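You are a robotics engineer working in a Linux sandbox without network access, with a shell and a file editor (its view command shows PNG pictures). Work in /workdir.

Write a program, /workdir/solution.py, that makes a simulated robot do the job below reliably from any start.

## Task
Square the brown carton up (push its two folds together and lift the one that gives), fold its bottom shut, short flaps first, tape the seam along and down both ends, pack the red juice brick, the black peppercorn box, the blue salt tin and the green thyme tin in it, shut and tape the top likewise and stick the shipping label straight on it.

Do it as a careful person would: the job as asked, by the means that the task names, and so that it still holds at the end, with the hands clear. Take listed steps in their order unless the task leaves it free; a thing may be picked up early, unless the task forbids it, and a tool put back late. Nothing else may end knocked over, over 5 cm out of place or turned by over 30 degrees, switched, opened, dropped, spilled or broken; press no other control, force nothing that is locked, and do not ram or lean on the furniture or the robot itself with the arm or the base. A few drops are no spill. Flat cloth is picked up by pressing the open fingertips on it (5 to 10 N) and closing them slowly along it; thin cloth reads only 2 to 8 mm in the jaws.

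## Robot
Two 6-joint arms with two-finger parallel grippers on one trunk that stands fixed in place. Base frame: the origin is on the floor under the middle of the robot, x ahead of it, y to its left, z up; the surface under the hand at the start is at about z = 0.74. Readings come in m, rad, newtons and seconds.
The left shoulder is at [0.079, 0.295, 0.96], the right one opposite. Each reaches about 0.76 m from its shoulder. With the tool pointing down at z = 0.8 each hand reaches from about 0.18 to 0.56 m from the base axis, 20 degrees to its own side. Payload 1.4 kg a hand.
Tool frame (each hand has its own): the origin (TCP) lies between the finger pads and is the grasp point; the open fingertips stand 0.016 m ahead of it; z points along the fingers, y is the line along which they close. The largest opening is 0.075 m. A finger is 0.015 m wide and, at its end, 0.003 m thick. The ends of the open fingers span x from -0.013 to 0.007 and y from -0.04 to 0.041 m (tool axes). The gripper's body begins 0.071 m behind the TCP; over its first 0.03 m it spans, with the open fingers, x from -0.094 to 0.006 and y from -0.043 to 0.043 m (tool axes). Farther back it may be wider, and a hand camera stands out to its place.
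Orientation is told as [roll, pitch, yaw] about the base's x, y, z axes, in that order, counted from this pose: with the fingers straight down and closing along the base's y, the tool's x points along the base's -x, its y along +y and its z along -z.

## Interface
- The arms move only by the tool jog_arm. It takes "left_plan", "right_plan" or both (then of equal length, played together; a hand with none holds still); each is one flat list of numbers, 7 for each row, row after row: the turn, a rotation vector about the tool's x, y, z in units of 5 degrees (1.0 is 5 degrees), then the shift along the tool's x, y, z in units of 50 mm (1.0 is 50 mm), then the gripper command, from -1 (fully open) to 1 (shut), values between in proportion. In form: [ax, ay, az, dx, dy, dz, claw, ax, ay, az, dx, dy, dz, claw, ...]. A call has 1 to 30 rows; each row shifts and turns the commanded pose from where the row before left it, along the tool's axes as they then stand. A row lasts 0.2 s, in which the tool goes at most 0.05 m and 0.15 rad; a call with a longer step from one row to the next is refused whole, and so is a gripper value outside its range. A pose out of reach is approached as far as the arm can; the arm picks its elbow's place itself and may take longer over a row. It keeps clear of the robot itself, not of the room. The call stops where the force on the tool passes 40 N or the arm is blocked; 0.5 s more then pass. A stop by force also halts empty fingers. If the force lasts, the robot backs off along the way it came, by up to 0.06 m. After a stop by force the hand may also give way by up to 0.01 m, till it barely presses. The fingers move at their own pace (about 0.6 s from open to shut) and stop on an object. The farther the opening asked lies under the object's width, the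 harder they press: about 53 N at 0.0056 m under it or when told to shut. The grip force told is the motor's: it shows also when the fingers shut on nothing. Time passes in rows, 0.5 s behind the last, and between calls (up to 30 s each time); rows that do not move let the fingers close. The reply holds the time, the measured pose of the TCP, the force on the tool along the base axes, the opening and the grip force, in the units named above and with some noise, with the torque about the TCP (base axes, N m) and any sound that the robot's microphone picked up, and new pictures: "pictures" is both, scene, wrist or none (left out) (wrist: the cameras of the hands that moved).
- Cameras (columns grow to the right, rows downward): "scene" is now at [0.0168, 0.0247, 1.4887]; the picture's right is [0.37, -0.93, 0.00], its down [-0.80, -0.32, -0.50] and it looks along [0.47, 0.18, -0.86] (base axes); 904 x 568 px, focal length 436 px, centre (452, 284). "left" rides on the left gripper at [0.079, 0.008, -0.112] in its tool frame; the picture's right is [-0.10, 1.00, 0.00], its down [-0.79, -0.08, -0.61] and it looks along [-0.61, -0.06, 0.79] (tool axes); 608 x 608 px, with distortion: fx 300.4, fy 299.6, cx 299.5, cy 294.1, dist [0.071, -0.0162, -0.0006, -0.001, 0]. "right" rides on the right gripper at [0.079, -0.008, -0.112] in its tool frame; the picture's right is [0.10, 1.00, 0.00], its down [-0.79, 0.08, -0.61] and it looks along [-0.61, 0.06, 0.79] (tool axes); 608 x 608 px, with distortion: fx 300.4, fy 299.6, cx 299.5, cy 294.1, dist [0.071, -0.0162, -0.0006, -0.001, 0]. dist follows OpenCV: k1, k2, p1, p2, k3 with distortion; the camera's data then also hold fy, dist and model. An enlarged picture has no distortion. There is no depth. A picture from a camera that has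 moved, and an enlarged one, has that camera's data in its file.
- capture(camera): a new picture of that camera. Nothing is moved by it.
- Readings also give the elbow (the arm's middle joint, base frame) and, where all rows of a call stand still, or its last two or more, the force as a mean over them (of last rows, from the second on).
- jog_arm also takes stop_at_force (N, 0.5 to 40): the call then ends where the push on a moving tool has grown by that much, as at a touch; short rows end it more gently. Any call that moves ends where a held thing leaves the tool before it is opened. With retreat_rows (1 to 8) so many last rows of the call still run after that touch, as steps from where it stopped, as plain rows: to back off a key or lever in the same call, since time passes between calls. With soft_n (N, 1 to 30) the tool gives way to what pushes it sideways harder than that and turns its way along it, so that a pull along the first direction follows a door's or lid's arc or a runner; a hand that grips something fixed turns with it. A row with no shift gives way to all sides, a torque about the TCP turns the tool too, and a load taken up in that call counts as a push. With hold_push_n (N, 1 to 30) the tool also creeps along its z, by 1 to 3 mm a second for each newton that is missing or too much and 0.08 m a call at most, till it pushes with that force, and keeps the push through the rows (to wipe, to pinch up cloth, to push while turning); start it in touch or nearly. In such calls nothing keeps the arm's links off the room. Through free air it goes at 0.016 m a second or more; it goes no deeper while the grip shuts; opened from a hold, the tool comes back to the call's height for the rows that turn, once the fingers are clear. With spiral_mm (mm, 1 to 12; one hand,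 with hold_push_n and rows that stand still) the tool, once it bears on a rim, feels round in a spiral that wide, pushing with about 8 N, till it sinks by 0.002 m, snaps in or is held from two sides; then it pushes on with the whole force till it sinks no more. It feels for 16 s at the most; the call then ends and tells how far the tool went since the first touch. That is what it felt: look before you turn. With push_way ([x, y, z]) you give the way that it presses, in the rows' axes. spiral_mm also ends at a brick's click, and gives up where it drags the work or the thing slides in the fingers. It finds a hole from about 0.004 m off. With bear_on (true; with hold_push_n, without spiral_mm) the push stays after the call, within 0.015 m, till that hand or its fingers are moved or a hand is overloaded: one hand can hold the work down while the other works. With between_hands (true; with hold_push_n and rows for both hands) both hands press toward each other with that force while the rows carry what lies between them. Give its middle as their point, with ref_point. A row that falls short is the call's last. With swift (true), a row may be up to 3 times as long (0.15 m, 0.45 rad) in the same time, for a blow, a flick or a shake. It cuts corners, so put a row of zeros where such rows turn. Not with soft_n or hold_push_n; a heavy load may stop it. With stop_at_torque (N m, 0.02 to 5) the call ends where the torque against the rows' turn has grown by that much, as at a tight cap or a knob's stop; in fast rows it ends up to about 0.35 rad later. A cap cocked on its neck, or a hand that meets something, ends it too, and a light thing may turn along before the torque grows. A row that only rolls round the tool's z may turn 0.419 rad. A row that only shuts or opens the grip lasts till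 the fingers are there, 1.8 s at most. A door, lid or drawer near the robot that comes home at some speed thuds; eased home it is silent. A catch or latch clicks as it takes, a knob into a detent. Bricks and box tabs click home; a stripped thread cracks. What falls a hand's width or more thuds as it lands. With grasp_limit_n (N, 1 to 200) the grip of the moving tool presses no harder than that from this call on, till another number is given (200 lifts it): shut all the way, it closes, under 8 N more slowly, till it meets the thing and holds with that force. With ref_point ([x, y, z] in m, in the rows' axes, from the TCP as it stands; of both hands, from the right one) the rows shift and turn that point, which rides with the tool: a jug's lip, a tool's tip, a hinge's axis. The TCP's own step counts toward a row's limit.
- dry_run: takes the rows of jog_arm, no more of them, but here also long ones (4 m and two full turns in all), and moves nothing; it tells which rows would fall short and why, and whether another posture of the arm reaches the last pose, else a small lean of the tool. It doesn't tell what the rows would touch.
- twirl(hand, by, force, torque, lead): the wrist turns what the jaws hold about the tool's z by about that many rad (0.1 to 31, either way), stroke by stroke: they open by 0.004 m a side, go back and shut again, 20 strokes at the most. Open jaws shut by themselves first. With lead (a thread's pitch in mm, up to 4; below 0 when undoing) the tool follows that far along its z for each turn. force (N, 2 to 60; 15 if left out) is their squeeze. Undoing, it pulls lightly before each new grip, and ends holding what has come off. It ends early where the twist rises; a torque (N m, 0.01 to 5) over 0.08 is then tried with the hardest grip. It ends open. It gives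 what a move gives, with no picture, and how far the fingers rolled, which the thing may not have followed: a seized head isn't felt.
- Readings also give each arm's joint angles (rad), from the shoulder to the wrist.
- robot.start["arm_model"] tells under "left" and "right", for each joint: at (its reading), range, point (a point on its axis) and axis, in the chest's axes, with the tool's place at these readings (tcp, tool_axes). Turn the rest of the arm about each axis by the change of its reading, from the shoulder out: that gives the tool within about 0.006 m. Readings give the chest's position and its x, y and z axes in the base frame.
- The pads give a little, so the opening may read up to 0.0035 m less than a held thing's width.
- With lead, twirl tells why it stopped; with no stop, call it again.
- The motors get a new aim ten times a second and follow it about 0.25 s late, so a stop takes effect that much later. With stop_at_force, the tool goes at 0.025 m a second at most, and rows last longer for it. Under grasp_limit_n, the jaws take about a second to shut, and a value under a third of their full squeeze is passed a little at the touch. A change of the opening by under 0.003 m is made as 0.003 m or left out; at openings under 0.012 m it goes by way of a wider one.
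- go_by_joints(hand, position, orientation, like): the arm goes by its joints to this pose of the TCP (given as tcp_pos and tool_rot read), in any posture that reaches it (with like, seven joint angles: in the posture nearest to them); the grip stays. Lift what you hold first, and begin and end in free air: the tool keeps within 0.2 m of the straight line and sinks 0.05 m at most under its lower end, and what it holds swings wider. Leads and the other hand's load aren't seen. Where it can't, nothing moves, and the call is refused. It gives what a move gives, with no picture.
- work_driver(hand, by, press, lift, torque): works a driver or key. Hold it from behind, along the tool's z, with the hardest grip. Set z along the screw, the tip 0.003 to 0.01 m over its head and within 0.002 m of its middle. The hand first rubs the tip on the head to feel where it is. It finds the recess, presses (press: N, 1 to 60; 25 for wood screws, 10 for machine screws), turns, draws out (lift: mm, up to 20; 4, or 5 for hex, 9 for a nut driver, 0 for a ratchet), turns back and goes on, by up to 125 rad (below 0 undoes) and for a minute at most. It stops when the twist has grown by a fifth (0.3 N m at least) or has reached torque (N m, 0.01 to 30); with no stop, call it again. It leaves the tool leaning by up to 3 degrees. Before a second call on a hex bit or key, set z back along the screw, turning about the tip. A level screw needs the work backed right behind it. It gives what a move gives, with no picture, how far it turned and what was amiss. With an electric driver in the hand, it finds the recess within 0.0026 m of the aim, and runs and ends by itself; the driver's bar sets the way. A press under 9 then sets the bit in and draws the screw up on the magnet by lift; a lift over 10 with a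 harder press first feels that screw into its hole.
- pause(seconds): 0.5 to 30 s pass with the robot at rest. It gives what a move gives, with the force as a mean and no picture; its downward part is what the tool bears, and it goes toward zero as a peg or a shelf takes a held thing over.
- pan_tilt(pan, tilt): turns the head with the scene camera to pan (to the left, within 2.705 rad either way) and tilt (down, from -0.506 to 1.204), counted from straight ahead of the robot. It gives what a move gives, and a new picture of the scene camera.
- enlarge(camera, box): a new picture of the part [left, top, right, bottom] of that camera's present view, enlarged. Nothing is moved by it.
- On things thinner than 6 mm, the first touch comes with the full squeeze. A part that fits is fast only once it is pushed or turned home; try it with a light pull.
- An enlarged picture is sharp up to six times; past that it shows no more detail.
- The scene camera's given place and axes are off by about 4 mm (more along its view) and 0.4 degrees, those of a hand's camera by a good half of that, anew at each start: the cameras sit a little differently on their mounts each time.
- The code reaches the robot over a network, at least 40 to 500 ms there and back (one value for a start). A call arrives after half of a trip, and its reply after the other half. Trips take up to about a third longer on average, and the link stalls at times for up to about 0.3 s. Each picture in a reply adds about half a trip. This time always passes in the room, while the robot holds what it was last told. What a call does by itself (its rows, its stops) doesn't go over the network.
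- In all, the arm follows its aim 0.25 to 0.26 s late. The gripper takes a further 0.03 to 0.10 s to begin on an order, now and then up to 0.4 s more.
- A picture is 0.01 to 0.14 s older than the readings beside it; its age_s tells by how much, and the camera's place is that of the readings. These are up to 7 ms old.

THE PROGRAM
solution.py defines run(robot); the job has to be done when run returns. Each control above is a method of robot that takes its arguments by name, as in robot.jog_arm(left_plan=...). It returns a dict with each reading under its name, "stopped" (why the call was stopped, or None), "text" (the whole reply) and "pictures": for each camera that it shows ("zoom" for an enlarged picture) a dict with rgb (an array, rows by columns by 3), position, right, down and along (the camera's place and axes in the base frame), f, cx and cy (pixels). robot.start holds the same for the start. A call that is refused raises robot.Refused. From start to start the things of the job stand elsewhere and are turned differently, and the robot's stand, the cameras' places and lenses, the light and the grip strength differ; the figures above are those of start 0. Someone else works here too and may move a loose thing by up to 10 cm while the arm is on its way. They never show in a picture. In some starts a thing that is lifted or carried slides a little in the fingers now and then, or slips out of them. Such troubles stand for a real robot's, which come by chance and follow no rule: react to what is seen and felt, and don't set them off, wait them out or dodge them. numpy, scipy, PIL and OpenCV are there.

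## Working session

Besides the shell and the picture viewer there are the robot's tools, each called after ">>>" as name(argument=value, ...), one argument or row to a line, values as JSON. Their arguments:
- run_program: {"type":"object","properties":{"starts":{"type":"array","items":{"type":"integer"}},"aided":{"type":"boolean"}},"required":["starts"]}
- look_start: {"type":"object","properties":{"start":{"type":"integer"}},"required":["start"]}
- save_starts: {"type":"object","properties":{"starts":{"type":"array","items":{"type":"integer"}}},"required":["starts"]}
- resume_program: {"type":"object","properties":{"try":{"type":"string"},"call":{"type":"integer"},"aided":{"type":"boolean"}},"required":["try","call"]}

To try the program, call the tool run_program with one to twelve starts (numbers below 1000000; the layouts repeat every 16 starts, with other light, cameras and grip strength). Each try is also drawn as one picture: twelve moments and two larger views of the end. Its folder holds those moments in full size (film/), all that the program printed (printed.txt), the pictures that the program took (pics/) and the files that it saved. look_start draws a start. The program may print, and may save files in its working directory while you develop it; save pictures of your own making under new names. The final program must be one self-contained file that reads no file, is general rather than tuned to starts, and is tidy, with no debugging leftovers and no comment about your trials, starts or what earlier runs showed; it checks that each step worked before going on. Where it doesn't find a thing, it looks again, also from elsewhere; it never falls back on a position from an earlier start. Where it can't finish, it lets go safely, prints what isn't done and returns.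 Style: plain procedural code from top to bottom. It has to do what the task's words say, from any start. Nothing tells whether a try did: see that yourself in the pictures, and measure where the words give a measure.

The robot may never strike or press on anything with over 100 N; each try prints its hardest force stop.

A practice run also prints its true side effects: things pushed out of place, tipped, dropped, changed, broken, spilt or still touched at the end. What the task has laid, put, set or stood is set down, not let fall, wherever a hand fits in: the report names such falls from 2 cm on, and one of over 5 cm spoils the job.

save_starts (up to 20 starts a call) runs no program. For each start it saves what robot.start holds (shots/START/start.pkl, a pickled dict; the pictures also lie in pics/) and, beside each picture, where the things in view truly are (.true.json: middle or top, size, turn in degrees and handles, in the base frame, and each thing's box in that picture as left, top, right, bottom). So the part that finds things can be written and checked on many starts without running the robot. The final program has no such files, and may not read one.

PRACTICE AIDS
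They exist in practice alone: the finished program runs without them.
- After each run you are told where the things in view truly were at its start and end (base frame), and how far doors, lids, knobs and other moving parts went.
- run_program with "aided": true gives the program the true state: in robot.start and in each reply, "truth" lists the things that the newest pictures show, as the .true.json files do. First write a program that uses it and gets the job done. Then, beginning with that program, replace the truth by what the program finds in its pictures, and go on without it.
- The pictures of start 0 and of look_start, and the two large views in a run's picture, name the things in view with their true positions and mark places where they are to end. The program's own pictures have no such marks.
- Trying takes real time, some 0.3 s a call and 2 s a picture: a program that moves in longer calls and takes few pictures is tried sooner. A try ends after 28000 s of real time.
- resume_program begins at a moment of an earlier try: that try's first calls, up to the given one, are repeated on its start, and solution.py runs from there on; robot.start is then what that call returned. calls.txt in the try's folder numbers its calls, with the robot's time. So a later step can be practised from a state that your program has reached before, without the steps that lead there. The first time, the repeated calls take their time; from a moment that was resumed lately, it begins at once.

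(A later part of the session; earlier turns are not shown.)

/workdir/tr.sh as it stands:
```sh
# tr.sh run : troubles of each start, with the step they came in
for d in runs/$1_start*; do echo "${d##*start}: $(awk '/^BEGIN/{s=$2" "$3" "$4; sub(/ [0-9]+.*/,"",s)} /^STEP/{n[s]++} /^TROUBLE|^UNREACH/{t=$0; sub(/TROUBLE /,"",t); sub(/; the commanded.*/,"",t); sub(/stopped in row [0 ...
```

```bash
cd /workdir && cat src/e_gun.py src/i_label.py; sh tr.sh 101
```

```text
# ---- taking things, and the tape gun; its frame has x from the handle toward the roller, and z up where it lies
ROLLER, WEIGHT = V(0.1415, -0.0505, 0), V(0.02, -0.005, 0)
GUN_BALLS = np.array([(*(V(0.0345, 0.0075) + 0.027 * level(a * D)[:2]), 0, 0.035) for a in range(0, 360, 60)] + [(*ROLLER[:2], z, 0.013) for z in (-0.018, 0, 0.018)]
                     + [(0.128, -0.028, z, 0.007) for z in (-0.02, 0, 0.02)] + [(0.1, -0.025, -0.022, 0.012)] + [(x, -0.017, 0, 0.018) for x in (-0.14, -0.11, -0.08, -0.05)])
def take(hand, name, grip, width, size, force):
    """Bring the open hand over a thing, make sure with its camera that the thing is there, and grip it where it is so thick."""
    travel(hand, shifted(S['at'][name] @ grip, 0.08 * Z), width)
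    if not check(name, [look(hand)], 0.012, 0.35): raise Failed('the %s is not where it was' % name)
    T = S['at'][name] @ grip; servo(hand, shifted(T, 0.04 * Z)); go(hand, T, speed=0.06); servo(hand, T, limit=5)
    if tip(hand)[2] - T[2, 3] > 0.006: raise Failed('the hand does not get down on the %s' % name)
    jaws(hand, 0, grasp_limit_n=force)
    if abs(opening(hand) - size) > 0.007: raise Failed('the %s is not in the hand' % name)
    S['taken'][hand] = name, S['at'].pop(name), T; del S['things'][name]
    return T
def release(hand, width):
    S['load'][hand] = S['held'][hand] = S['taken'][hand] = None; jaws(hand, width, grasp_limit_n=200)
def put_back(hand):
    """Set what the hand holds down where it was taken; if it has slipped out, it will have to be searched for."""
    name, G, T = S['taken'][hand]; width = opening(hand)
    if width > 0.008: travel(hand, shifted(T, 0.08 * Z), speed=0.15); go(hand, shifted(T, 0.015 * Z)); servo(hand, shifted(T, 0.004 * Z), limit=5); S['load'][hand] = None; go(hand, T, speed=0.05)
    release(hand, min(width + 0.024, 0.075)); set_thing(name, G)
    if width > 0.008: go(hand, shifted(T, 0.08 * Z))
# The hand's poses in the gun's frame; in the first, which is for taping, the camera is on the roller's side.
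GRIPS = [tool(lean, 0, camera, x, -0.017, 0) @ offset(0, 0, 0.018) for lean, camera, x in ((15, 0, -0.05), (15, 180, -0.06), (0, 180, -0.068), (28, 180, -0.055))]
def gun_reach(grip, *frames):
    options = ways(lambda: [shifted(grip, z * Z) for z in (0.08, 0)])
    return min(pick('right', G, options, 0.015, width=0.045, touch=['table'], skip=['gun', 'arm'])[1] for G in frames)
def take_gun(grip):
    S['grip'] = grip; T = take('right', 'gun', grip, 0.055, 0.021, 200)
    carry('right', inv(grip), GUN_BALLS); S['load']['right'] = 3.8 * Z, at(inv(grip), WEIGHT)
    go('right', shifted(T, 0.08 * Z))
    gun('lifted')  # dev
def move_gun(G):
    """Lay the gun into this frame."""
    def carry_gun():
        take_gun(search(lambda grip: [gun_reach(grip, S['at']['gun'], G)], GRIPS, np.arange(4) * 0.02)[0])
        S['taken']['right'] = 'gun', G, G @ S['grip']; put_back('right')
    def there():
        park(); locate('gun')
        return norm((S['at']['gun'] - G)[:3, 3]) < 0.02 and norm((S['at']['gun'] - G)[:3, 0]) < 0.15
    if not np.allclose(G, S['at']['gun']): persist(carry_gun, there)
def gun_spot(ratings, otherwise):
    """The best frame for the gun that leaves the work these ratings; one from which it can't be taken for taping is rated otherwise."""
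    now = S['at']['gun']
    def rate(G):
        set_thing('gun', G); yield 1 if G is now else clearance(S['things']['gun'], 'gun') / 0.015
        yield max(gun_reach(GRIPS[0], G), otherwise)
        yield max(gun_reach(grip, now, G) for grip in GRIPS)
        yield max(gun_reach(grip, S['home']['gun'], G) for grip in GRIPS)
        yield from ratings()
    points = spread_over(S['at']['table'] @ offset(0, -0.15, 0.029), V(0.305, 0.28), 0.025)
    spots = [frame(rz(turn * D + heading(p - BASE['right'])), p) @ offset(*-WEIGHT) for p in points if norm(p - BASE['right']) < 0.62 for turn in range(-110, 111, 15)]
    G, rating = search(rate, [now] + spots, [0] + [0.25 - 0.5 * min(norm(at(T, GUN_BALLS[:, :3]) - V(0.43, -0.05, TABLE)).min(), 0.4) for T in spots]); set_thing('gun', now)
    P('  gun spot', np.round(G[:2, 3], 3), round(heading(G[:3, 0]) / D), round(rating, 2), 'ready', round(gun_reach(GRIPS[0], G), 1))  # dev
    return G
def clear_gun():
    """Lay the gun where it is out of the way while the carton is opened."""
    things = dict(S['things']); del S['things']['gun']; goal, rating, in_the_way = plan_room(opening_rating, *opening_spots())
    for name in in_the_way: del S['things'][name]
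    P('  opening', np.round(goal[:2, 3], 3), round(heading(goal[:3, 0]) / D), round(rating, 2), in_the_way)  # dev
    def ratings():
        yield from (r + 1 - rating for r in opening_rating(goal))
        yield sheet_path(sheet(), goal)[1]
    G = gun_spot(ratings, 0.6); S['things'] = things; move_gun(G)
def gun(tag):  # dev
    g=truth().get('red tape gun');G=pose('right')@inv(S['grip']);E=inv(G)
    P('   gun',tag,'off',(np.round(at(E,g['centre'])*1e3),round(g['yaw']-heading(G[:3,0])/D),g['tilt']) if g else None,'F',np.round(felt('right',at(inv(S['grip']),ROLLER)),1),'o',opening('right'))
# ---- the label
def label_grip(lean, slant, camera, x, z):
    """A pose in the label's frame with the jaws on its near end, slanted to its length."""
    return tool(lean, slant, camera, 0.016 - LABEL[0] / 2 + x, 0, z)
def label_spot():
    """The frame that the label is to have on the left half of the top."""
    return seam(S['K']) @ frame(rz(np.pi), -0.032 * Y)
def label_ways(slant, camera):
    """The left hand's ways to peel the label off and to lay it down, far end first."""
    free = LABEL[0] - 0.016; peel = (-0.045, 0), (0, 0), (-0.005, 0.03), (-0.03, 0.09)
    lay = [(free - np.sqrt(free ** 2 - min(z, 0.05) ** 2), z) for z in (0.075, 0.05, 0.035, 0.02, 0.006)] + [(-0.04, 0.015)]
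    yield pick('left', S['at']['label'], ways(lambda lean: [label_grip(lean, slant, camera, *p) for p in peel], (70, 65, 60, 52)), 0.01, width=0.03, touch=['label'])
    yield pick('left', label_spot(), ways(lambda lean: [label_grip(lean, slant, camera, *p) for p in lay], (62, 56, 50)), 0.006, width=0, touch=['carton'])
def dabs(*places):
    """The right hand's poses over and on these places of the label."""
    options = ways(lambda lean, toward, camera: [tool(lean, toward, camera, x, y, z) for x, y in places for z in (0.025, 0)], (12, 5), (90, 45, 0, 135), range(0, 360, 45))
    return best(pick('right', label_spot(), options, 0.015, width=0.03, touch=['carton']))[0][0].reshape(-1, 2, 4, 4)
def lay_label():
    """Peel the label off its feeder, lay it on the carton, and hold it there while the fingers let go."""
    locate('label'); S['things']['label'].pop()
    grips = list(itertools.product(range(-45, 46, 5), (90, -90))); slant, camera = search(lambda how: (r for _, r in label_ways(*how)), grips, [abs(slant) / 60 for slant, _ in grips])[0]
    ((near, grip, *lift), _), ((above, *lay, off), _) = best(*label_ways(slant, camera))
    travel('left', near, 0.03); servo('left', near); was = S['at']['label']; pic = close_up(was[:3, 3], 0.1)
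    if in_view('label', pic) and (not check('label', [pic], 0.012, 0.5) or norm((S['at']['label'] - was)[:3, 3]) > 0.006): raise Failed('the label is not where it was')
    del S['things']['label'][1:]; go('left', grip, speed=0.05); servo('left', grip, limit=5); jaws('left', 0); go('left', *lift, speed=0.06)
    lab('lifted')  # dev
    carry('left', np.eye(4), np.array([(x, 0, z, 0.03) for x in (-0.015, 0.015) for z in (0.04, 0.07)])); travel('left', above, speed=0.15); carry('left', None, None); servo('left', above)
    lab('above')  # dev
    if check('label', [close_up(was[:3, 3], 0.1)]): raise Failed('the label has stayed on its feeder')
    R = axes(above[:3, 2], label_spot()[:3, :3] @ level((90 + slant) * D))[:, [2, 0, 1]] @ ry(5 * D) @ rz(-slant * D); held = frame(R, tip('left')) @ offset(LABEL[0] / 2 - 0.016, 0, 0)
    T, share = refine([close_up(held[:3, 3], 0.12)], 'white', KINDS['label'][3], held, 0.02, 0.5)
    P('  label held', round(share, 2), np.round(at(inv(held), T[:3, 3]), 3), round(heading((inv(held) @ T)[:3, 0]) / D, 1))  # dev
    if share > 0.6: *lay, off = held @ inv(T) @ np.array([*lay, off])
    go('left', *lay, speed=0.04); servo('left', lay[-1], limit=5); (over, hold), = dabs((0.035, 0))
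    lab('laid')  # dev
    travel('right', over, 0.03); servo('right', shifted(hold, 0.012 * Z)); push('right', hold, -6 * Z)
    play({'left': bear('left', shifted(lay[-1], 0.004 * Z))}, widths={'left': 0.014}); go('left', off, speed=0.04); park('left'); lift_off('right', hold, 0.03 * Z)
    lab('free')  # dev
def label_lies():
    """Look whether the label lies straight on the top."""
    measure(); goal = label_spot(); T, share = refine([close_up(goal[:3, 3], 0.14)], 'white', KINDS['label'][3], goal, 0.02)
    P('  label lies', round(share, 2), np.round(at(inv(goal), T[:3, 3]), 3), round(heading((inv(goal) @ T)[:3, 0]) / D, 1))  # dev
    return share > 0.5 and norm((T - goal)[:3, 0]) < 10 * D
def stick_label():
    persist(lay_label, label_lies); spots = dabs(*[(x, y) for x in (0.035, 0, -0.035) for y in (0.015, -0.015)]); travel('right', spots[0][0], 0.03)
    for over, on in spots: go('right', over); push('right', on, -5 * Z); push('right', over, 0 * Z)
    lab('dabbed')  # dev
    if not label_lies(): raise Failed('the label does not lie straight')
def lab(tag):  # dev
    T = label_spot(); t = truth().get('shipping label')
    P('   label', tag, t and (np.round(at(inv(T), t['centre']), 3), round(t['yaw'] + 90 - heading(T[:3, 0]) / D), t['tilt'], t['foot_top_z']), 'tip', np.round(at(inv(T), tip('left')), 3), np.round(felt('left'), 1), opening('left'))
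32: [taping the top] 1528:the tape has not run from end to end| 1717:the tape has not run from end to end| 1910:the tape has not run from end to end| 2073:the tape has not run from end to end| 2088:the tape has not run from end to end| 
33: [squaring the carton] 318:the walls do not give| [packing] 987:the black peppercorn box is not in the hand| 1048:the black peppercorn box does not get to the bottom| 1050:the black peppercorn box does not get to the bottom| 
35: [squaring the carton] 318:the walls do not give| [folding the bottom] 527:the flap is not in the hand| [taping the bottom] 730:the tape has not run from end to end| 751:the carton cannot be made out| 
37: [folding the top] 1338:out of reach| 
38: [folding the top] 1224:(left hand): the arm was blocked| 
39: [squaring the carton] 254:the flap is not in the hand| 420:the walls do not give| [packing] 1038:the red juice brick is not in the hand| 1079:the hands cannot reach that| 1094:the hands cannot reach that| 1106:the hands cannot reach that| 1111:the hands cannot reach that| 1143:the hands cannot reach that| 1155:the hands cannot reach that| 1167:the hands cannot reach that| 1172:the hands cannot reach that| 1180:the hands cannot reach that| 
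42: [packing] 997:(left hand): the held thing left the tool| [taping the top] 1396:the tape has torn| 1431:(right hand): the held thing left the tool| 
43: [folding the top] 1272:out of reach| 
44: [folding the top] 1239:out of reach| [sticking the label] 1449:the hands cannot reach that| 1461:the hands cannot reach that| 1474:the hands cannot reach that| 1481:the hands cannot reach that| 
45: [taping the bottom] 732:the roller has run off the carton| [packing] 1268:the hands cannot reach that| 1294:the hands cannot reach that| 1319:the hands cannot reach that| 1325:the hands cannot reach that| 
46: 
47: [folding the top] 1255:out of reach| [sticking the label] 1486:the label is not where it was| 1503:the label is not where it was| 1520:the label is not where it was| 1528:the label is not where it was| 
```

```bash
cd /workdir && for s in 33 37 38 42 43 46 39 45; do echo "== $s"; awk '/MARK spread/,/MARK filled/' runs/101_start$s/log.txt | grep -E "chose|search|TROUBLE|item " | cut -c1-150 | head -24; done
```

```text
== 33
  search 0.67 price 0.06
  chose left [0] 0.008 {}
  chose left [np.float64(17.0), 12, -10, 0.006] 0.0067 {'carton': ((0.007), 4)}
  chose left [0] 0.008 {}
   item {'name': 'red juice brick', 'centre': [0.428, 0.002, 0.765], 'size': [0.085, 0.048, 0.036], 'yaw': -29.0, 'tilt': 0, 'foot_top_z': [0.747, 0.7
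  search 0.1 price 0.06
  chose left [180] -0.0071 {'label': ((-0.007), 1)}
  chose left [np.float64(-22.0), 0, -10, 0] 0.0066 {'carton': ((0.008), 4), 'packed': ((0.007), 4)}
  chose left [180] -0.0036 {'label': ((-0.004), 1)}
  chose left [np.float64(-17.0), 6, 0, -0.006] 0.006 {'carton': ((0.009), 4), 'packed': ((0.006), 4)}
  chose left [180] 0.0002 {'label': ((0.0), 1)}
  chose left [np.float64(-17.0), 12, 0, 0] 0.0055 {'carton': ((0.008), 4), 'packed': ((0.005), 4)}
  chose left [180] 0.0073 {'label': ((0.007), 1)}
  chose left [np.float64(-17.0), 12, 10, 0.006] 0.001 {'carton': ((0.001), 4), 'packed': ((0.003), 4)}
  chose left [180] -0.0147 {'label': ((-0.015), 1)}
  chose left [np.float64(-17.0), -6, 0, -0.006] 0.0057 {'carton': ((0.008), 4), 'packed': ((0.006), 4)}
  chose left [180] 0.008 {}
  chose left [np.float64(-12.0), 0, 10, 0] -0.0043 {'carton': ((-0.004), 4), 'packed': ((0.007), 4)}
  chose left [180] -1.0363 {'reach': ((-0.36), 0, [-0.2, 1.4, 0.2, 1.9, 0.0, 0.1]), 'label': ((-0.035), 1)}
  chose left [np.float64(-22.0), -6, 10, -0.006] -1.0334 {'reach': ((-0.33), 3, [-0.6, 1.4, 0.2, 1.7, -0.5, -0.3]), 'carton': ((-0.011), 4), 'packed':
STEP carry_item 531 854
  search 1 price 0.10
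  search 1 price 0.03
  chose left [0] 0.008 {}
== 37
  search 0.47 price 0.00
  chose left [0] 0.008 {}
  chose left [np.float64(12.0), -6, 0, -0.006] 0.0047 {'reach': ((0.05), 1, [-0.7, 1.0, 0.5, 1.4, 0.1, -0.4]), 'carton': ((0.005), 4)}
  chose left [0] 0.008 {}
  chose left [np.float64(12.0), 0, 0, 0] 0.0047 {'reach': ((0.05), 1, [-0.7, 1.0, 0.5, 1.4, 0.1, -0.4]), 'carton': ((0.006), 4)}
  chose left [0] 0.0063 {'table': ((0.006), 1)}
  chose left [np.float64(12.0), 6, 0, 0.006] 0.0047 {'reach': ((0.05), 1, [-0.7, 1.0, 0.5, 1.4, 0.1, -0.4]), 'carton': ((0.006), 4)}
  chose left [0] 0.0002 {'table': ((0.0), 0)}
  chose left [np.float64(12.0), 12, -10, 0.006] 0.0047 {'reach': ((0.05), 1, [-0.7, 1.0, 0.5, 1.4, 0.1, -0.4]), 'carton': ((0.005), 4)}
  chose left [0] -0.0009 {'reach': ((0.04), 0, [0.0, 1.1, 0.7, 1.5, 0.1, 0.5]), 'label': ((-0.001), 1)}
  chose left [np.float64(12.0), -6, 10, -0.006] -1.0161 {'reach': ((-0.16), 3, [-0.7, 1.3, 0.3, 1.7, 0.2, -0.6]), 'carton': ((-0.006), 3)}
  chose left [0] -0.0069 {'table': ((-0.007), 0)}
  chose left [np.float64(17.0), 0, 0, 0] -0.0045 {'reach': ((0.05), 1, [-0.7, 1.0, 0.5, 1.4, 0.1, -0.4]), 'carton': ((-0.004), 4)}
  chose left [180] -1.0286 {'reach': ((-0.29), 0, [0.3, 0.3, 2.1, 0.4, -0.3, -2.3]), 'table': ((-0.04), 1)}
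  chose left [np.float64(12.0), -6, 10, -0.006] -1.0669 {'reach': ((-0.67), 3, [-0.7, 1.4, 0.3, 1.9, 0.0, -0.5]), 'table': ((0.009), 4), 'carton': ((-
  chose left [0] 0.008 {}
  chose left [np.float64(12.0), -6, 0, -0.006] 0.0047 {'reach': ((0.05), 1, [-0.7, 1.0, 0.5, 1.4, 0.1, -0.4]), 'carton': ((0.005), 4)}
  chose left [0] 0.008 {}
   item {'name': 'red juice brick', 'centre': [0.405, 0.005, 0.765], 'size': [0.085, 0.048, 0.036], 'yaw': 162.0, 'tilt': 0, 'foot_top_z': [0.747, 0.7
  search 0.48 price 0.00
  chose left [180] 0.008 {}
  chose left [np.float64(-17.0), 0, 0, 0] 0.0048 {'reach': ((0.05), 1, [-0.7, 1.0, 0.5, 1.4, 0.1, -0.4]), 'carton': ((0.008), 4), 'packed': ((0.007), 
  chose left [180] 0.008 {}
  chose left [np.float64(-17.0), 6, 0, 0] 0.0048 {'reach': ((0.05), 1, [-0.7, 1.0, 0.5, 1.4, 0.1, -0.4]), 'carton': ((0.008), 4), 'packed': ((0.007), 
== 38
  search 0.09 price 0.00
  chose left [0] 0.008 {}
  chose left [np.float64(12.0), -6, 10, 0] 0.0009 {'reach': ((0.01), 1, [-0.7, 1.1, 0.4, 1.5, 0.1, -0.4]), 'carton': ((0.003), 4)}
  chose left [0] 0.008 {}
  chose left [np.float64(12.0), 0, 0, 0.006] 0.0009 {'reach': ((0.01), 1, [-0.7, 1.1, 0.4, 1.5, 0.1, -0.4]), 'carton': ((0.004), 4)}
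  chose left [0] 0.008 {}
  chose left [np.float64(12.0), 6, 0, 0.006] 0.0008 {'reach': ((0.01), 1, [-0.7, 1.1, 0.4, 1.5, 0.1, -0.4]), 'carton': ((0.001), 4)}
  chose left [0] 0.008 {}
  chose left [np.float64(12.0), 12, -10, 0.006] 0.0009 {'reach': ((0.01), 1, [-0.7, 1.1, 0.4, 1.5, 0.1, -0.4]), 'carton': ((0.002), 4)}
  chose left [0] 0.008 {}
  chose left [np.float64(12.0), -6, 10, -0.006] -1.0205 {'reach': ((-0.21), 3, [-0.7, 1.4, 0.2, 1.7, 0.2, -0.6]), 'carton': ((-0.008), 4)}
  chose left [0] 0.008 {}
  chose left [np.float64(12.0), -6, 0, -0.006] -0.0029 {'reach': ((0.01), 1, [-0.7, 1.1, 0.4, 1.5, 0.1, -0.4]), 'carton': ((-0.003), 4)}
  chose left [0] -1.0168 {'reach': ((-0.17), 0, [-0.0, 1.1, 0.8, 1.7, -0.0, -0.1])}
  chose left [np.float64(12.0), -6, 10, -0.006] -1.0729 {'reach': ((-0.73), 3, [-0.6, 1.4, 0.2, 1.9, 0.0, -0.5]), 'table': ((0.009), 4), 'carton': ((-
  chose left [0] 0.008 {}
  chose left [np.float64(12.0), -6, 10, 0] 0.0009 {'reach': ((0.01), 1, [-0.7, 1.1, 0.4, 1.5, 0.1, -0.4]), 'carton': ((0.003), 4)}
  chose left [0] 0.008 {}
   item {'name': 'red juice brick', 'centre': [0.421, -0.001, 0.765], 'size': [0.085, 0.048, 0.036], 'yaw': -8.0, 'tilt': 0, 'foot_top_z': [0.747, 0.7
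  search 0.34 price 0.00
  chose left [0] 0.008 {}
  chose left [np.float64(-17.0), 0, 0, 0.006] 0.0034 {'reach': ((0.04), 3, [-0.6, 1.3, 0.5, 1.4, -0.3, -0.4]), 'packed': ((0.003), 4)}
  chose left [0] 0.008 {}
  chose left [np.float64(-17.0), 6, 0, 0.006] 0.0035 {'reach': ((0.04), 1, [-0.7, 1.1, 0.5, 1.4, 0.1, -0.4]), 'carton': ((0.01), 4), 'packed': ((0.004
== 42
  search 0.78 price 0.02
  chose left [180] 0.0063 {'carton': ((0.006), 1)}
  chose left [np.float64(12.0), 0, -10, 0.006] 0.0078 {'carton': ((0.008), 4)}
  chose left [180] 0.0063 {'carton': ((0.006), 1)}
   item {'name': 'red juice brick', 'centre': [0.433, 0.008, 0.765], 'size': [0.085, 0.048, 0.036], 'yaw': 149.0, 'tilt': 0, 'foot_top_z': [0.747, 0.7
  search 0.69 price 0.00
  chose left [0] 0.008 {}
  chose left [np.float64(-22.0), 0, -10, 0] 0.0069 {'reach': ((0.08), 1, [-0.7, 1.0, 0.6, 1.2, 0.1, -0.4]), 'carton': ((0.008), 4), 'packed': ((0.007)
  chose left [0] 0.008 {}
   item {'name': 'black peppercorn box', 'centre': [0.408, -0.059, 0.762], 'size': [0.068, 0.044, 0.03], 'yaw': -30.0, 'tilt': 0, 'foot_top_z': [0.747
  search 0.74 price 0.06
  chose left [80] 0.008 {}
  chose left [np.float64(12.0), 0, 0, -0.006] 0.0074 {'reach': ((0.08), 1, [-0.7, 1.0, 0.6, 1.2, 0.1, -0.4]), 'carton': ((0.007), 4), 'packed': ((0.00
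  chose left [80] 0.008 {}
TROUBLE stopped in row 5 (left hand): the held thing left the tool; the commanded pose is now the measured one
  search 0.74 price 0.06
  chose left [60] 0.008 {}
  chose left [np.float64(12.0), 0, 0, -0.006] 0.0074 {'reach': ((0.08), 1, [-0.7, 1.0, 0.6, 1.2, 0.1, -0.4]), 'carton': ((0.007), 4), 'packed': ((0.00
  chose left [60] 0.008 {}
   item {'name': 'blue salt tin', 'centre': [0.499, -0.019, 0.766], 'size': [0.052, 0.052, 0.04], 'yaw': 115.0, 'tilt': 6, 'foot_top_z': [0.742, 0.79]
  search 0.58 price 0.04
  chose left [0] 0.008 {}
  chose left [np.float64(-17.0), -6, 0, 0] 0.0058 {'reach': ((0.1), 1, [-0.7, 1.0, 0.6, 1.2, 0.1, -0.4]), 'carton': ((0.009), 4), 'packed': ((0.006), 
  chose left [0] 0.008 {}
== 43
  search -0.36 price 0.06
  chose left [180] -0.0073 {'label': ((-0.007), 1)}
  chose left [np.float64(12.0), -6, -10, 0.006] 0.0065 {'carton': ((0.007), 4)}
  chose left [180] -0.0061 {'label': ((-0.006), 1)}
  chose left [np.float64(12.0), 6, 0, 0] 0.0069 {'reach': ((0.07), 3, [-0.8, 1.2, 0.5, 1.4, 0.2, -0.4]), 'carton': ((0.008), 4)}
  chose left [180] -0.0036 {'label': ((-0.004), 1)}
  chose left [np.float64(12.0), 12, 0, 0] 0.0059 {'carton': ((0.006), 4)}
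  chose left [180] -0.0007 {'label': ((-0.001), 1)}
  chose left [np.float64(12.0), -6, 10, 0] -0.0036 {'carton': ((-0.004), 4)}
  chose left [180] -1.0038 {'reach': ((-0.04), 0, [0.1, 1.2, 0.5, 1.6, 0.1, 0.2]), 'label': ((-0.009), 1)}
  chose left [np.float64(12.0), -6, 10, -0.006] -0.0011 {'reach': ((0.01), 3, [-0.7, 1.2, 0.5, 1.5, 0.2, -0.6]), 'carton': ((-0.001), 4)}
  chose left [180] 0.0078 {'label': ((0.008), 1)}
  chose left [np.float64(12.0), -6, -10, 0] -0.0033 {'carton': ((-0.003), 4)}
  chose left [180] -1.0517 {'reach': ((-0.52), 0, [0.1, 1.4, 0.2, 1.9, 0.1, 0.2]), 'label': ((-0.03), 1)}
  chose left [np.float64(12.0), -6, 10, -0.006] -1.0479 {'reach': ((-0.48), 3, [-0.7, 1.4, 0.2, 1.8, 0.0, -0.5]), 'carton': ((-0.011), 4)}
STEP carry_item 489 966
  search 0.98 price 0.10
  search 1 price 0.04
  chose left [0] 0.008 {}
  item red juice brick [0.495 0.359] [0.561 0.403] 32
  chose left [180] 0.0078 {'label': ((0.008), 1)}
  search 0.59 price 0.04
  chose left [180] 0.0064 {'table': ((0.006), 0)}
  chose left [np.float64(12.0), 12, 0, 0] 0.0059 {'carton': ((0.006), 4)}
== 46
  search 0.84 price 0.00
  chose left [180] 0.008 {}
  chose left [np.float64(12.0), -6, 0, 0.006] 0.0084 {'reach': ((0.1), 3, [-0.7, 1.1, 0.6, 1.4, 0.2, -0.3]), 'carton': ((0.008), 4)}
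  chose left [180] 0.008 {}
   item {'name': 'red juice brick', 'centre': [0.431, 0.022, 0.765], 'size': [0.085, 0.048, 0.036], 'yaw': -20.0, 'tilt': 0, 'foot_top_z': [0.747, 0.7
  search 0.69 price 0.04
  chose left [180] 0.008 {}
  chose left [np.float64(-17.0), 12, 0, 0.006] 0.0069 {'carton': ((0.008), 4), 'packed': ((0.007), 4)}
  chose left [180] 0.008 {}
   item {'name': 'black peppercorn box', 'centre': [0.403, -0.037, 0.762], 'size': [0.068, 0.044, 0.03], 'yaw': -23.0, 'tilt': 0, 'foot_top_z': [0.747
  search 0.75 price 0.04
  chose left [0] 0.008 {}
  chose left [np.float64(12.0), -6, 0, 0] 0.0075 {'reach': ((0.1), 3, [-0.7, 1.1, 0.6, 1.1, 0.3, -0.2]), 'carton': ((0.007), 4), 'packed': ((0.01), 4)
  chose left [0] 0.008 {}
   item {'name': 'blue salt tin', 'centre': [0.497, -0.001, 0.767], 'size': [0.052, 0.052, 0.04], 'yaw': -121.0, 'tilt': 8, 'foot_top_z': [0.743, 0.79
  search 0.57 price 0.04
  chose left [340] 0.008 {}
  chose left [np.float64(-17.0), 0, 0, -0.006] 0.0057 {'carton': ((0.007), 3), 'packed': ((0.006), 4)}
  chose left [340] 0.008 {}
   item {'name': 'green thyme tin', 'centre': [0.469, -0.057, 0.765], 'size': [0.046, 0.046, 0.038], 'yaw': -65.0, 'tilt': 7, 'foot_top_z': [0.742, 0.
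== 39
  search 0.84 price 0.02
  chose left [0] 0.008 {}
  chose left [np.float64(12.0), 0, -10, 0.006] 0.0084 {'reach': ((0.08), 1, [-0.7, 1.0, 0.6, 1.4, 0.1, -0.4]), 'carton': ((0.009), 4)}
  chose left [0] 0.008 {}
TROUBLE the red juice brick is not in the hand
  chose left [1, 0] 0.005 {}
  search -0.81 price 0.10
  chose left [0] -0.0626 {'table': ((-0.063), 1)}
  chose left [np.float64(12.0), -6, 0, 0] 0.0065 {'reach': ((0.07), 3, [-0.8, 1.2, 0.5, 1.5, 0.3, -0.4]), 'carton': ((0.007), 4)}
  chose left [0] -0.0443 {'table': ((-0.044), 1)}
  chose left [np.float64(12.0), 0, -10, 0.006] 0.0084 {'reach': ((0.08), 1, [-0.7, 1.0, 0.6, 1.4, 0.1, -0.4]), 'carton': ((0.009), 4)}
  chose left [0] -0.0341 {'table': ((-0.034), 1), 'plate': ((0.007), 1)}
  chose left [np.float64(12.0), 6, -10, 0.006] 0.0057 {'reach': ((0.08), 1, [-0.7, 1.0, 0.6, 1.4, 0.1, -0.4]), 'carton': ((0.006), 4)}
  chose left [0] -0.0231 {'table': ((-0.023), 1), 'plate': ((0.001), 1), 'self': ((0.006), 1)}
  chose left [np.float64(12.0), 12, -10, 0.006] 0.0024 {'reach': ((0.08), 1, [-0.7, 1.0, 0.6, 1.4, 0.1, -0.4]), 'carton': ((0.002), 4)}
  chose left [180] -0.023 {'reach': ((0.04), 1, [0.0, 0.0, 2.8, 0.3, 0.2, 2.0]), 'table': ((-0.013), 0), 'plate': ((-0.008), 0), 'self': ((-0.023), 1)
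  chose left [np.float64(12.0), -6, 10, 0] -1.0181 {'reach': ((-0.18), 3, [-0.7, 1.4, 0.2, 1.7, 0.2, -0.5]), 'carton': ((-0.007), 3)}
  chose left [0] -0.0065 {'table': ((-0.006), 1), 'plate': ((0.002), 0), 'self': ((-0.001), 1)}
  chose left [np.float64(12.0), -6, 0, -0.006] -0.0028 {'reach': ((0.08), 1, [-0.7, 1.0, 0.6, 1.4, 0.1, -0.4]), 'carton': ((-0.003), 4)}
  chose left [180] -0.0294 {'plate': ((-0.029), 0), 'self': ((-0.029), 1)}
  chose left [np.float64(12.0), -6, 10, -0.006] -1.0644 {'reach': ((-0.64), 3, [-0.7, 1.4, 0.2, 1.9, 0.1, -0.5]), 'table': ((0.01), 4), 'carton': ((-0
STEP carry_item 594 968
  search -0.81 price 0.10
  search 1 price 0.12
== 45
  search 0.27 price 0.00
  chose left [0] 0.008 {}
  chose left [np.float64(12.0), -6, 10, 0.006] 0.0027 {'reach': ((0.04), 3, [-0.7, 1.2, 0.5, 1.4, 0.3, -0.6]), 'carton': ((0.003), 4)}
  chose left [0] 0.008 {}
  chose left [np.float64(12.0), 0, -10, 0.006] 0.001 {'reach': ((0.08), 3, [-0.8, 1.2, 0.6, 1.4, 0.2, -0.3]), 'carton': ((0.001), 4)}
  chose left [0] 0.008 {}
  chose left [np.float64(12.0), 12, -10, -0.006] 0.0012 {'reach': ((0.01), 3, [-0.8, 1.3, 0.4, 1.5, 0.2, -0.3]), 'carton': ((0.002), 4)}
  chose left [0] 0.008 {}
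  chose left [np.float64(12.0), -6, 10, 0] -0.0036 {'reach': ((0.08), 1, [-0.7, 1.0, 0.6, 1.3, 0.1, -0.4]), 'carton': ((-0.004), 4)}
  chose left [0] 0.008 {}
  chose left [np.float64(12.0), -6, 10, -0.006] -1.0139 {'reach': ((-0.14), 3, [-0.7, 1.3, 0.2, 1.7, 0.2, -0.6]), 'carton': ((-0.007), 3)}
  chose left [0] 0.008 {}
  chose left [np.float64(12.0), -6, -10, 0] -0.0033 {'reach': ((0.08), 1, [-0.7, 1.0, 0.6, 1.3, 0.1, -0.4]), 'carton': ((-0.003), 4)}
  chose left [0] -0.0161 {'table': ((-0.016), 1)}
  chose left [np.float64(12.0), -6, 10, -0.006] -1.0645 {'reach': ((-0.64), 3, [-0.7, 1.4, 0.2, 1.9, 0.0, -0.6]), 'table': ((0.01), 4), 'carton': ((-0
  chose left [0] 0.008 {}
  chose left [np.float64(12.0), -6, 10, 0.006] 0.0027 {'reach': ((0.04), 3, [-0.7, 1.2, 0.5, 1.4, 0.3, -0.6]), 'carton': ((0.003), 4)}
  chose left [0] 0.008 {}
   item {'name': 'red juice brick', 'centre': [0.421, -0.001, 0.765], 'size': [0.085, 0.048, 0.036], 'yaw': 171.0, 'tilt': 0, 'foot_top_z': [0.747, 0.
  search 0.47 price 0.04
  chose left [0] -0.008 {'label': ((-0.008), 1)}
  chose left [np.float64(-17.0), 0, 0, 0.006] 0.0059 {'reach': ((0.09), 1, [-0.7, 1.0, 0.6, 1.3, 0.1, -0.4]), 'carton': ((0.009), 4), 'packed': ((0.00
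  chose left [0] -0.0006 {'label': ((-0.001), 1)}
  chose left [np.float64(-17.0), 6, 0, 0.006] 0.0052 {'reach': ((0.09), 1, [-0.7, 1.0, 0.6, 1.3, 0.1, -0.4]), 'carton': ((0.005), 4), 'packed': ((0.00
```

```bash
cd /workdir && cat rl.sh; sh rl.sh 101_start42 1345 1400 | cut -c1-170; sed -n '1396,1440p' runs/101_start42/log.txt | cut -c1-190
```

```text
# rl.sh run_start from to : compact roller trace
sed -n "$2,$3p" runs/$1/log.txt | grep 'roller\|gun \|TROUBLE' | sed -E "s/^ *roller \[([^]]*)\] \[[^]]*\] ([0-9]+) \[[^]]*\] \[([^]]*)\] L \[[^]]*\] \[(.*)\]/\1 t\2 F\3 \4/; s/'heard: ([^']*)'/\1/; s/ +/ /g; s/0\.0/./g; s/array//" | tr '\n' '|' | cut -c1-${4:-2600}; echo
 gun lifted off (([-2., -1., -1.]), 0, 0) F [-3.2 -0.6 1.8] o .217|-0.113 .01 -.54 t3 F4.5 1.2 0.9 rip, snap, rip|-0.117 -0. -.56 t3 F0.4 0.7 1.8 |-0.114 .04 .05 t3 F0.2 

TROUBLE the tape has torn
#771 t=1282.1 l p=[0.285  0.337  1.1809] F=[-0.5 -0.2  0.6] o=0.0560
#772 t=1288.9 r p=[ 0.2379 -0.5359  0.8471] F=[-3.  -0.1  4.4] o=0.0217 heard: rip
#773 t=1290.4 r p=[ 0.1687 -0.5141  0.828 ] F=[-2.3  0.2  4.2] o=0.0217
#774 t=1291.8 r p=[ 0.1678 -0.5136  0.7668] F=[-0.7  0.4  0.9] o=0.0217
#775 t=1292.6 r p=[ 0.1667 -0.5105  0.7554] F=[-1.   0.2  1.3] o=0.0217
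#776 t=1293.5 r p=[ 0.166  -0.5102  0.7548] F=[-1.3 -0.1  1.9] o=0.0217
#777 t=1294.5 r p=[ 0.1665 -0.5119  0.7519] F=[-0.1 -0.  -0.2] o=0.0217
#778 t=1296.3 r p=[ 0.1668 -0.5112  0.7521] F=[ 0.  -0.2 -0.4] o=0.0458
#779 t=1298.0 r p=[ 0.1673 -0.5086  0.8252] F=[-3.2 -0.5  6.1] o=0.0458
#780 t=1299.0 l p=[0.2372 0.3312 1.2134] F=[ 0.4  0.1 -0.2] o=0.0560
#781 t=1303.4 r p=[ 0.3178 -0.3822  1.1356] F=[-3.   0.4  3.2] o=0.0458
  shares [0.64 0.85]
  == measured 0.85 front wall err [-2.  0. -0.] K [ 0.466 -0.043  0.795] long axis 158.7 skew 90.0 [[90, 90, 90, 90], [51, 87, 52, 87]]
   T  ([0.496, 0.028, 0.795], -22.0, 90) btf:52
STEP placed_step 783 1303
  chose right [] 0.012 {}
  chose left [0.07, 0, 20, 180, 180] 0.015 {}
  chose left [0.02, -0.036, 20, 90, 0] 0.0108 {'arm': ((0.011), 0)}
  at gun 0.50 [ 0.205 -0.475  0.769] 26 err [1 2 0] 2.0
#785 t=1307.8 r p=[ 0.1885 -0.5432  0.9142] F=[ 0.1  0.9 -0.1] o=0.0749
#787 t=1311.3 r p=[ 0.3102 -0.3818  1.135 ] F=[-1.2 -0.3  2.1] o=0.0749
  at gun 0.82 [ 0.204 -0.473  0.769] 25 err [0 4 0] 1.2
  chose right [] 0.015 {}
#788 t=1315.8 r p=[ 0.1708 -0.5085  0.8326] F=[ 0.6  0.1 -0.5] o=0.0549
  at gun 0.94 [ 0.204 -0.474  0.769] 25 err [0 3 0] 1.0
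#790 t=1317.5 r p=[ 0.1686 -0.5094  0.7918] F=[ 1.3  0.1 -1.2] o=0.0549
#791 t=1318.3 r p=[ 0.1691 -0.5088  0.7905] F=[ 0.5  0.2 -0.2] o=0.0549
#792 t=1319.7 r p=[ 0.17   -0.5114  0.7514] F=[-0.4  0.3  0.3] o=0.0549
#793 t=1320.5 r p=[ 0.1702 -0.5101  0.7514] F=[-0.7  0.4  0.9] o=0.0549
#794 t=1321.3 r p=[ 0.1704 -0.5099  0.7513] F=[-1.1  0.5  1.6] o=0.0549
#795 t=1322.4 r p=[ 0.1704 -0.5095  0.7512] F=[-1.1  0.4  1.6] o=0.0217
#796 t=1324.3 r p=[ 0.1761 -0.5033  0.8203] F=[-9.3 -1.2 12.7] o=0.0000 stopped in row 5 (right hand): the held thing left the tool; the commanded pose is now the measured one
!! stopped in row 5 (right hand): the held thing left the tool; the commanded pose is now the measured one (array([-1.46,  0.37,  2.43,  0.43,  0.25,  1.22]), array([-1.46,  0.1 ,  2.32,  0.
   ft [-0.2, -0.4, -0.7] [-0.6, -0.9, 0.4]
TROUBLE stopped in row 5 (right hand): the held thing left the tool; the commanded pose is now the measured one
sync right [-0.8 -0.5 -4.3] 1325.2 t: 1325.2
left_tcp_pos: [0.2226, 0.3239, 1.2348]
left_tool_rot: [-0.005, -1.14, 0.151]
left_ft_force: [-0.5, 1.2, 0.2]
left_moment: [0.0, 0.03, -0.01]
sync left [ 0.  -0.1 -0. ] 1326.0 t: 1326.0
left_tcp_pos: [0.2226, 0.3238, 1.2348]
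left_tool_rot: [-0.005, -1.14, 0.151]
left_ft_force: [0.2, 0.9, -0.6]
```

```bash
cd /workdir && ls runs/101_start42 runs/101_start42/film; ls runs | tail -14
```

```text
runs/101_start42:
calls.txt
film
film.png
fit_018_carton.jpg
fit_048_carton.jpg
fit_049_carton.jpg
fit_080_carton.jpg
fit_092_gun.jpg
fit_109_gun.jpg
fit_110.jpg
fit_123.jpg
fit_207.jpg
fit_221.jpg
fit_239.jpg
fit_256.jpg
fit_295.jpg
fit_318.jpg
fit_320_gun.jpg
fit_322_gun.jpg
fit_338_gun.jpg
fit_341_gun.jpg
fit_343_gun.jpg
fit_418.jpg
fit_441.jpg
fit_455.jpg
fit_478.jpg
fit_502.jpg
fit_504_red.jpg
fit_506_red.jpg
fit_525.jpg
fit_527_black.jpg
fit_529_black.jpg
fit_548.jpg
fit_550_blue.jpg
fit_552_blue.jpg
fit_566.jpg
fit_568_blue.jpg
fit_570_blue.jpg
fit_592.jpg
fit_594_green.jpg
fit_596_green.jpg
fit_615.jpg
fit_639.jpg
fit_656.jpg
fit_673.jpg
fit_712.jpg
fit_735.jpg
fit_737_gun.jpg
fit_740_gun.jpg
fit_742_gun.jpg
fit_782.jpg
fit_784_gun.jpg
fit_787_gun.jpg
fit_789_gun.jpg
fit_803.jpg
fit_805_gun.jpg
fit_808_gun.jpg
fit_810_gun.jpg
fit_884.jpg
fit_886_label.jpg
fit_890_label.jpg
fit_899_label.jpg
fit_914.jpg
fit_937.jpg
fit_941_gun.jpg
fit_957_gun.jpg
log.txt
marks.pkl
pics
printed.txt
solution.py

runs/101_start42/film:
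00_0s.png
01_60s.png
02_127s.png
03_280s.png
04_440s.png
05_647s.png
06_805s.png
07_1036s.png
08_1123s.png
09_1289s.png
10_1405s.png
11_1555s.png
100_start1
100_start4
101_start32
101_start33
101_start35
101_start37
101_start38
101_start39
101_start42
101_start43
101_start44
101_start45
101_start46
101_start47
```

```bash
cd /workdir && sed -n '1330,1396p' runs/101_start42/log.txt | grep -v '^   T' | cut -c1-200 | tail -42; sed -n '1440,1475p' runs/101_start42/log.txt | cut -c1-160 | grep -v '^left\|^right'
```

```text
#745 t=1237.5 r p=[ 0.1659 -0.5123  0.7514] F=[-0.1  0.1  0.3] o=0.0546
#746 t=1238.3 r p=[ 0.1663 -0.5124  0.7514] F=[-0.4  0.2  0.7] o=0.0546
#747 t=1239.1 r p=[ 0.1665 -0.512   0.7513] F=[-0.6  0.3  1.2] o=0.0546
#748 t=1240.3 r p=[ 0.1667 -0.5121  0.7513] F=[-0.7  0.3  1.3] o=0.0217
#749 t=1242.0 r p=[ 0.1669 -0.5084  0.8261] F=[-2.8 -0.5  5.2] o=0.0217
   gun lifted off (array([-2., -1., -1.]), 0, 0) F [-3.2 -0.6  1.8] o 0.0217
  chose right [] 0.012 {}
  chose left [0.07, 0, 20, 180, 180] 0.015 {}
  chose left [0.02, -0.036, 20, 90, 0] 0.0108 {'arm': ((0.011), 0)}
#750 t=1245.4 l p=[ 0.3956 -0.0145  0.9299] F=[ 0.5 -0.  -1.1] o=0.0749
#751 t=1246.4 l p=[ 0.4043 -0.0221  0.9205] F=[ 0.7 -0.2 -2.6] o=0.0749
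#752 t=1247.2 l p=[ 0.4011 -0.0184  0.913 ] F=[ 0.5 -0.1 -1.9] o=0.0749
#753 t=1248.2 l p=[ 0.3976 -0.0167  0.8926] F=[ 0.5 -0.4 -2.4] o=0.0749
       l [ 0.074 -0.     0.041] [-0.7  0.2 -2.4] r [ 0.111  0.542 -0.025] [2.3 1.3 4.8]
#754 t=1250.0 l p=[ 0.3975 -0.0158  0.8799] F=[ 0.5 -0.3 -6.4] o=0.0651
       l [ 0.074 -0.001  0.029] [-0.5  0.1 -6.4] r [ 0.111  0.543 -0.025] [2.3 1.2 4.7]
#755 t=1251.2 l p=[ 0.396  -0.0157  0.865 ] F=[ 0.5 -0.2 -9.8] o=0.0500
       l [ 0.075 -0.     0.014] [-0.5 -0.  -9.8] r [ 0.111  0.543 -0.025] [2.2 1.2 4.6]
#756 t=1252.6 l p=[ 0.3961 -0.0143  0.8495] F=[  0.6  -0.1 -16.2] o=0.0434
       l [ 0.076 -0.002 -0.002] [ -0.6  -0.1 -16.2] r [ 0.111  0.543 -0.025] [2.2 1.2 4.5]
#757 t=1259.4 r p=[ 0.6322 -0.0967  1.0922] F=[0.9 1.1 0. ] o=0.0217
#758 t=1261.5 r p=[ 0.6374 -0.0905  0.9922] F=[-0.4 -0.3  0. ] o=0.0217
#759 t=1262.5 r p=[ 0.6196 -0.0873  0.9751] F=[ 0.  -0.7  1.8] o=0.0217
#760 t=1263.6 r p=[ 0.6205 -0.0845  0.9968] F=[-0.8 -1.1  0.7] o=0.0217
#761 t=1265.8 r p=[ 0.6055 -0.0794  0.9844] F=[-9.  -1.6 -1.3] o=0.0217 | l p=[ 0.398  -0.0132  0.8498] F=[  4.8  -1.9 -16.2] o=0.0437 heard: rip, snap, rip
  roller [-0.113  0.001 -0.054] [-0.12   0.    -0.047] 3 [6. 0. 0.] [4.5 1.2 0.9] L [ 0.074 -0.004 -0.001] ['heard: rip, snap, rip']
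#762 t=1267.7 r p=[ 0.6039 -0.0791  0.9838] F=[-1.3 -0.7  1.2] o=0.0217 | l p=[ 0.3956 -0.0148  0.8496] F=[  1.   -0.2 -16.2] o=0.0437
  roller [-0.117 -0.    -0.056] [-0.113  0.001 -0.054] 3 [0.5 0.  1.5] [0.4 0.7 1.8] L [ 0.076 -0.001 -0.002] []
#763 t=1269.9 r p=[ 0.604  -0.0797  1.0435] F=[-1.5 -1.9  1.4] o=0.0217 | l p=[ 0.395  -0.0152  0.8494] F=[  0.6  -0.  -16.2] o=0.0437
  roller [-0.114  0.004  0.005] [-0.113  0.     0.022] 3 [0. 0. 0.] [0.2 2.1 3. ] L [ 0.077 -0.001 -0.002] []
#764 t=1270.9 r p=[ 0.6002 -0.0794  1.0577] F=[-1.2 -1.3  1.7] o=0.0217 | l p=[ 0.396  -0.0136  0.8494] F=[  1.2   0.5 -16.2] o=0.0437
  roller [-0.11   0.002  0.019] [-0.113  0.     0.022] 3 [0.5 1.1 2.8] [0.1 1.3 2.7] L [ 0.076 -0.002 -0.002] []
#765 t=1272.2 r p=[ 0.5808 -0.0691  1.0526] F=[-0.1 -1.2  0.2] o=0.0217 | l p=[ 0.3951 -0.0152  0.8496] F=[  0.6  -0.  -16.2] o=0.0437
  roller [-0.09  -0.     0.013] [-0.091  0.     0.02 ] 3 [0. 0. 0.] [-0.2  1.6  1.3] L [ 0.077 -0.001 -0.002] []
#766 t=1274.0 r p=[ 0.5817 -0.0689  1.0501] F=[ 0.7 -0.2 -5.8] o=0.0217 | l p=[ 0.3952 -0.0152  0.8494] F=[  0.6  -0.  -16.2] o=0.0437 heard: snap, rip
  roller [-0.091 -0.002  0.011] [-0.091  0.     0.011] 3 [ 0.  0. -6.] [-0.3  0.8 -6.1] L [ 0.076 -0.001 -0.002] ['heard: snap, rip']
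#767 t=1275.0 r p=[ 0.5816 -0.0689  1.0492] F=[ 1.2  0.6 -7.8] o=0.0217
  roller [-0.091 -0.002  0.01 ] [-0.091 -0.002  0.011] 3 [-0. -0. -8.] [-0.2  0.6 -8.3] L [ 0.076 -0.001 -0.002] []
#768 t=1276.5 l p=[ 0.3974 -0.0151  0.8532] F=[ 0.9 -0.5 -1.3] o=0.0437
#769 t=1277.9 l p=[ 0.3798 -0.0082  0.9009] F=[-0.6  0.7  3.6] o=0.0441
#770 t=1280.7 l p=[0.285  0.3375 1.1829] F=[ 1.3 -0.3 -1.7] o=0.0441
TROUBLE the tape has torn

#799 t=1327.0 l p=[0.2372 0.3308 1.2122] F=[-0.   0.1  0. ] o=0.0679
#800 t=1328.3 r p=[ 0.1693 -0.5077  0.8155] F=[ 0.7  0.1 -2.5] o=0.0241
#801 t=1332.8 r p=[ 0.3162 -0.3829  1.1378] F=[-2.1  0.2  2.2] o=0.0241
sync right [-1.5 -0.   1.5] 1333.6 t: 1333.6
  shares [0.85 0.85]
  == measured 0.85 front wall err [-2.  0. -0.] K [ 0.466 -0.043  0.795] long axis 158.6 skew 90.0 [[90, 90, 90, 90], [51, 87, 52, 87]]
   T  ([0.496, 0.028, 0.795], -22.0, 90) btf:52
STEP placed_step 804 1334
  chose right [] 0.012 {}
  chose left [0.07, 0, 20, 180, 180] 0.015 {}
  chose left [0.02, -0.036, 20, 90, 0] 0.0108 {'arm': ((0.011), 0)}
  at gun 0.48 [ 0.204 -0.468  0.769] 26 err [0 2 0] 1.3
#806 t=1336.8 r p=[ 0.2158 -0.5024  0.927 ] F=[-0.   0.9 -2.5] o=0.0749
#808 t=1339.0 r p=[ 0.3135 -0.3832  1.1394] F=[-0.4 -0.1  1.3] o=0.0749
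  at gun 0.81 [ 0.204 -0.467  0.769] 26 err [0 3 0] 0.8
  chose right [] 0.015 {}
#809 t=1343.5 r p=[ 0.1698 -0.5025  0.833 ] F=[ 1.3 -0.1 -1.7] o=0.0549
  at gun 0.93 [ 0.203 -0.467  0.769] 25 err [-1  3  0] 0.3
#811 t=1345.1 r p=[ 0.1699 -0.5015  0.7927] F=[ 1.4  0.1 -2.2] o=0.0549
#812 t=1345.9 r p=[ 0.1697 -0.5019  0.7924] F=[ 1.4  0.3 -2.5] o=0.0549
#813 t=1347.4 r p=[ 0.1707 -0.5039  0.7541] F=[ 0.9  0.3 -2.2] o=0.0549
#814 t=1348.2 r p=[ 0.1701 -0.5015  0.7514] F=[ 0.6  0.3 -1.8] o=0.0549
#815 t=1349.0 r p=[ 0.1695 -0.5022  0.7513] F=[ 0.5  0.3 -1.6] o=0.0549
#816 t=1350.2 r p=[ 0.1695 -0.5023  0.7511] F=[ 0.4  0.3 -1.4] o=0.0217
#817 t=1351.9 r p=[ 0.1695 -0.499   0.8281] F=[-1.9 -0.3  3.4] o=0.0217
   gun lifted off (array([-1., -1., -1.]), 0, 0) F [-1.6 -0.3  0.9] o 0.0217
  chose right [] 0.012 {}
  chose left [0.07, 0, 20, 180, 180] 0.015 {}
  chose left [0.02, -0.036, 20, 90, 0] 0.0108 {'arm': ((0.011), 0)}
```

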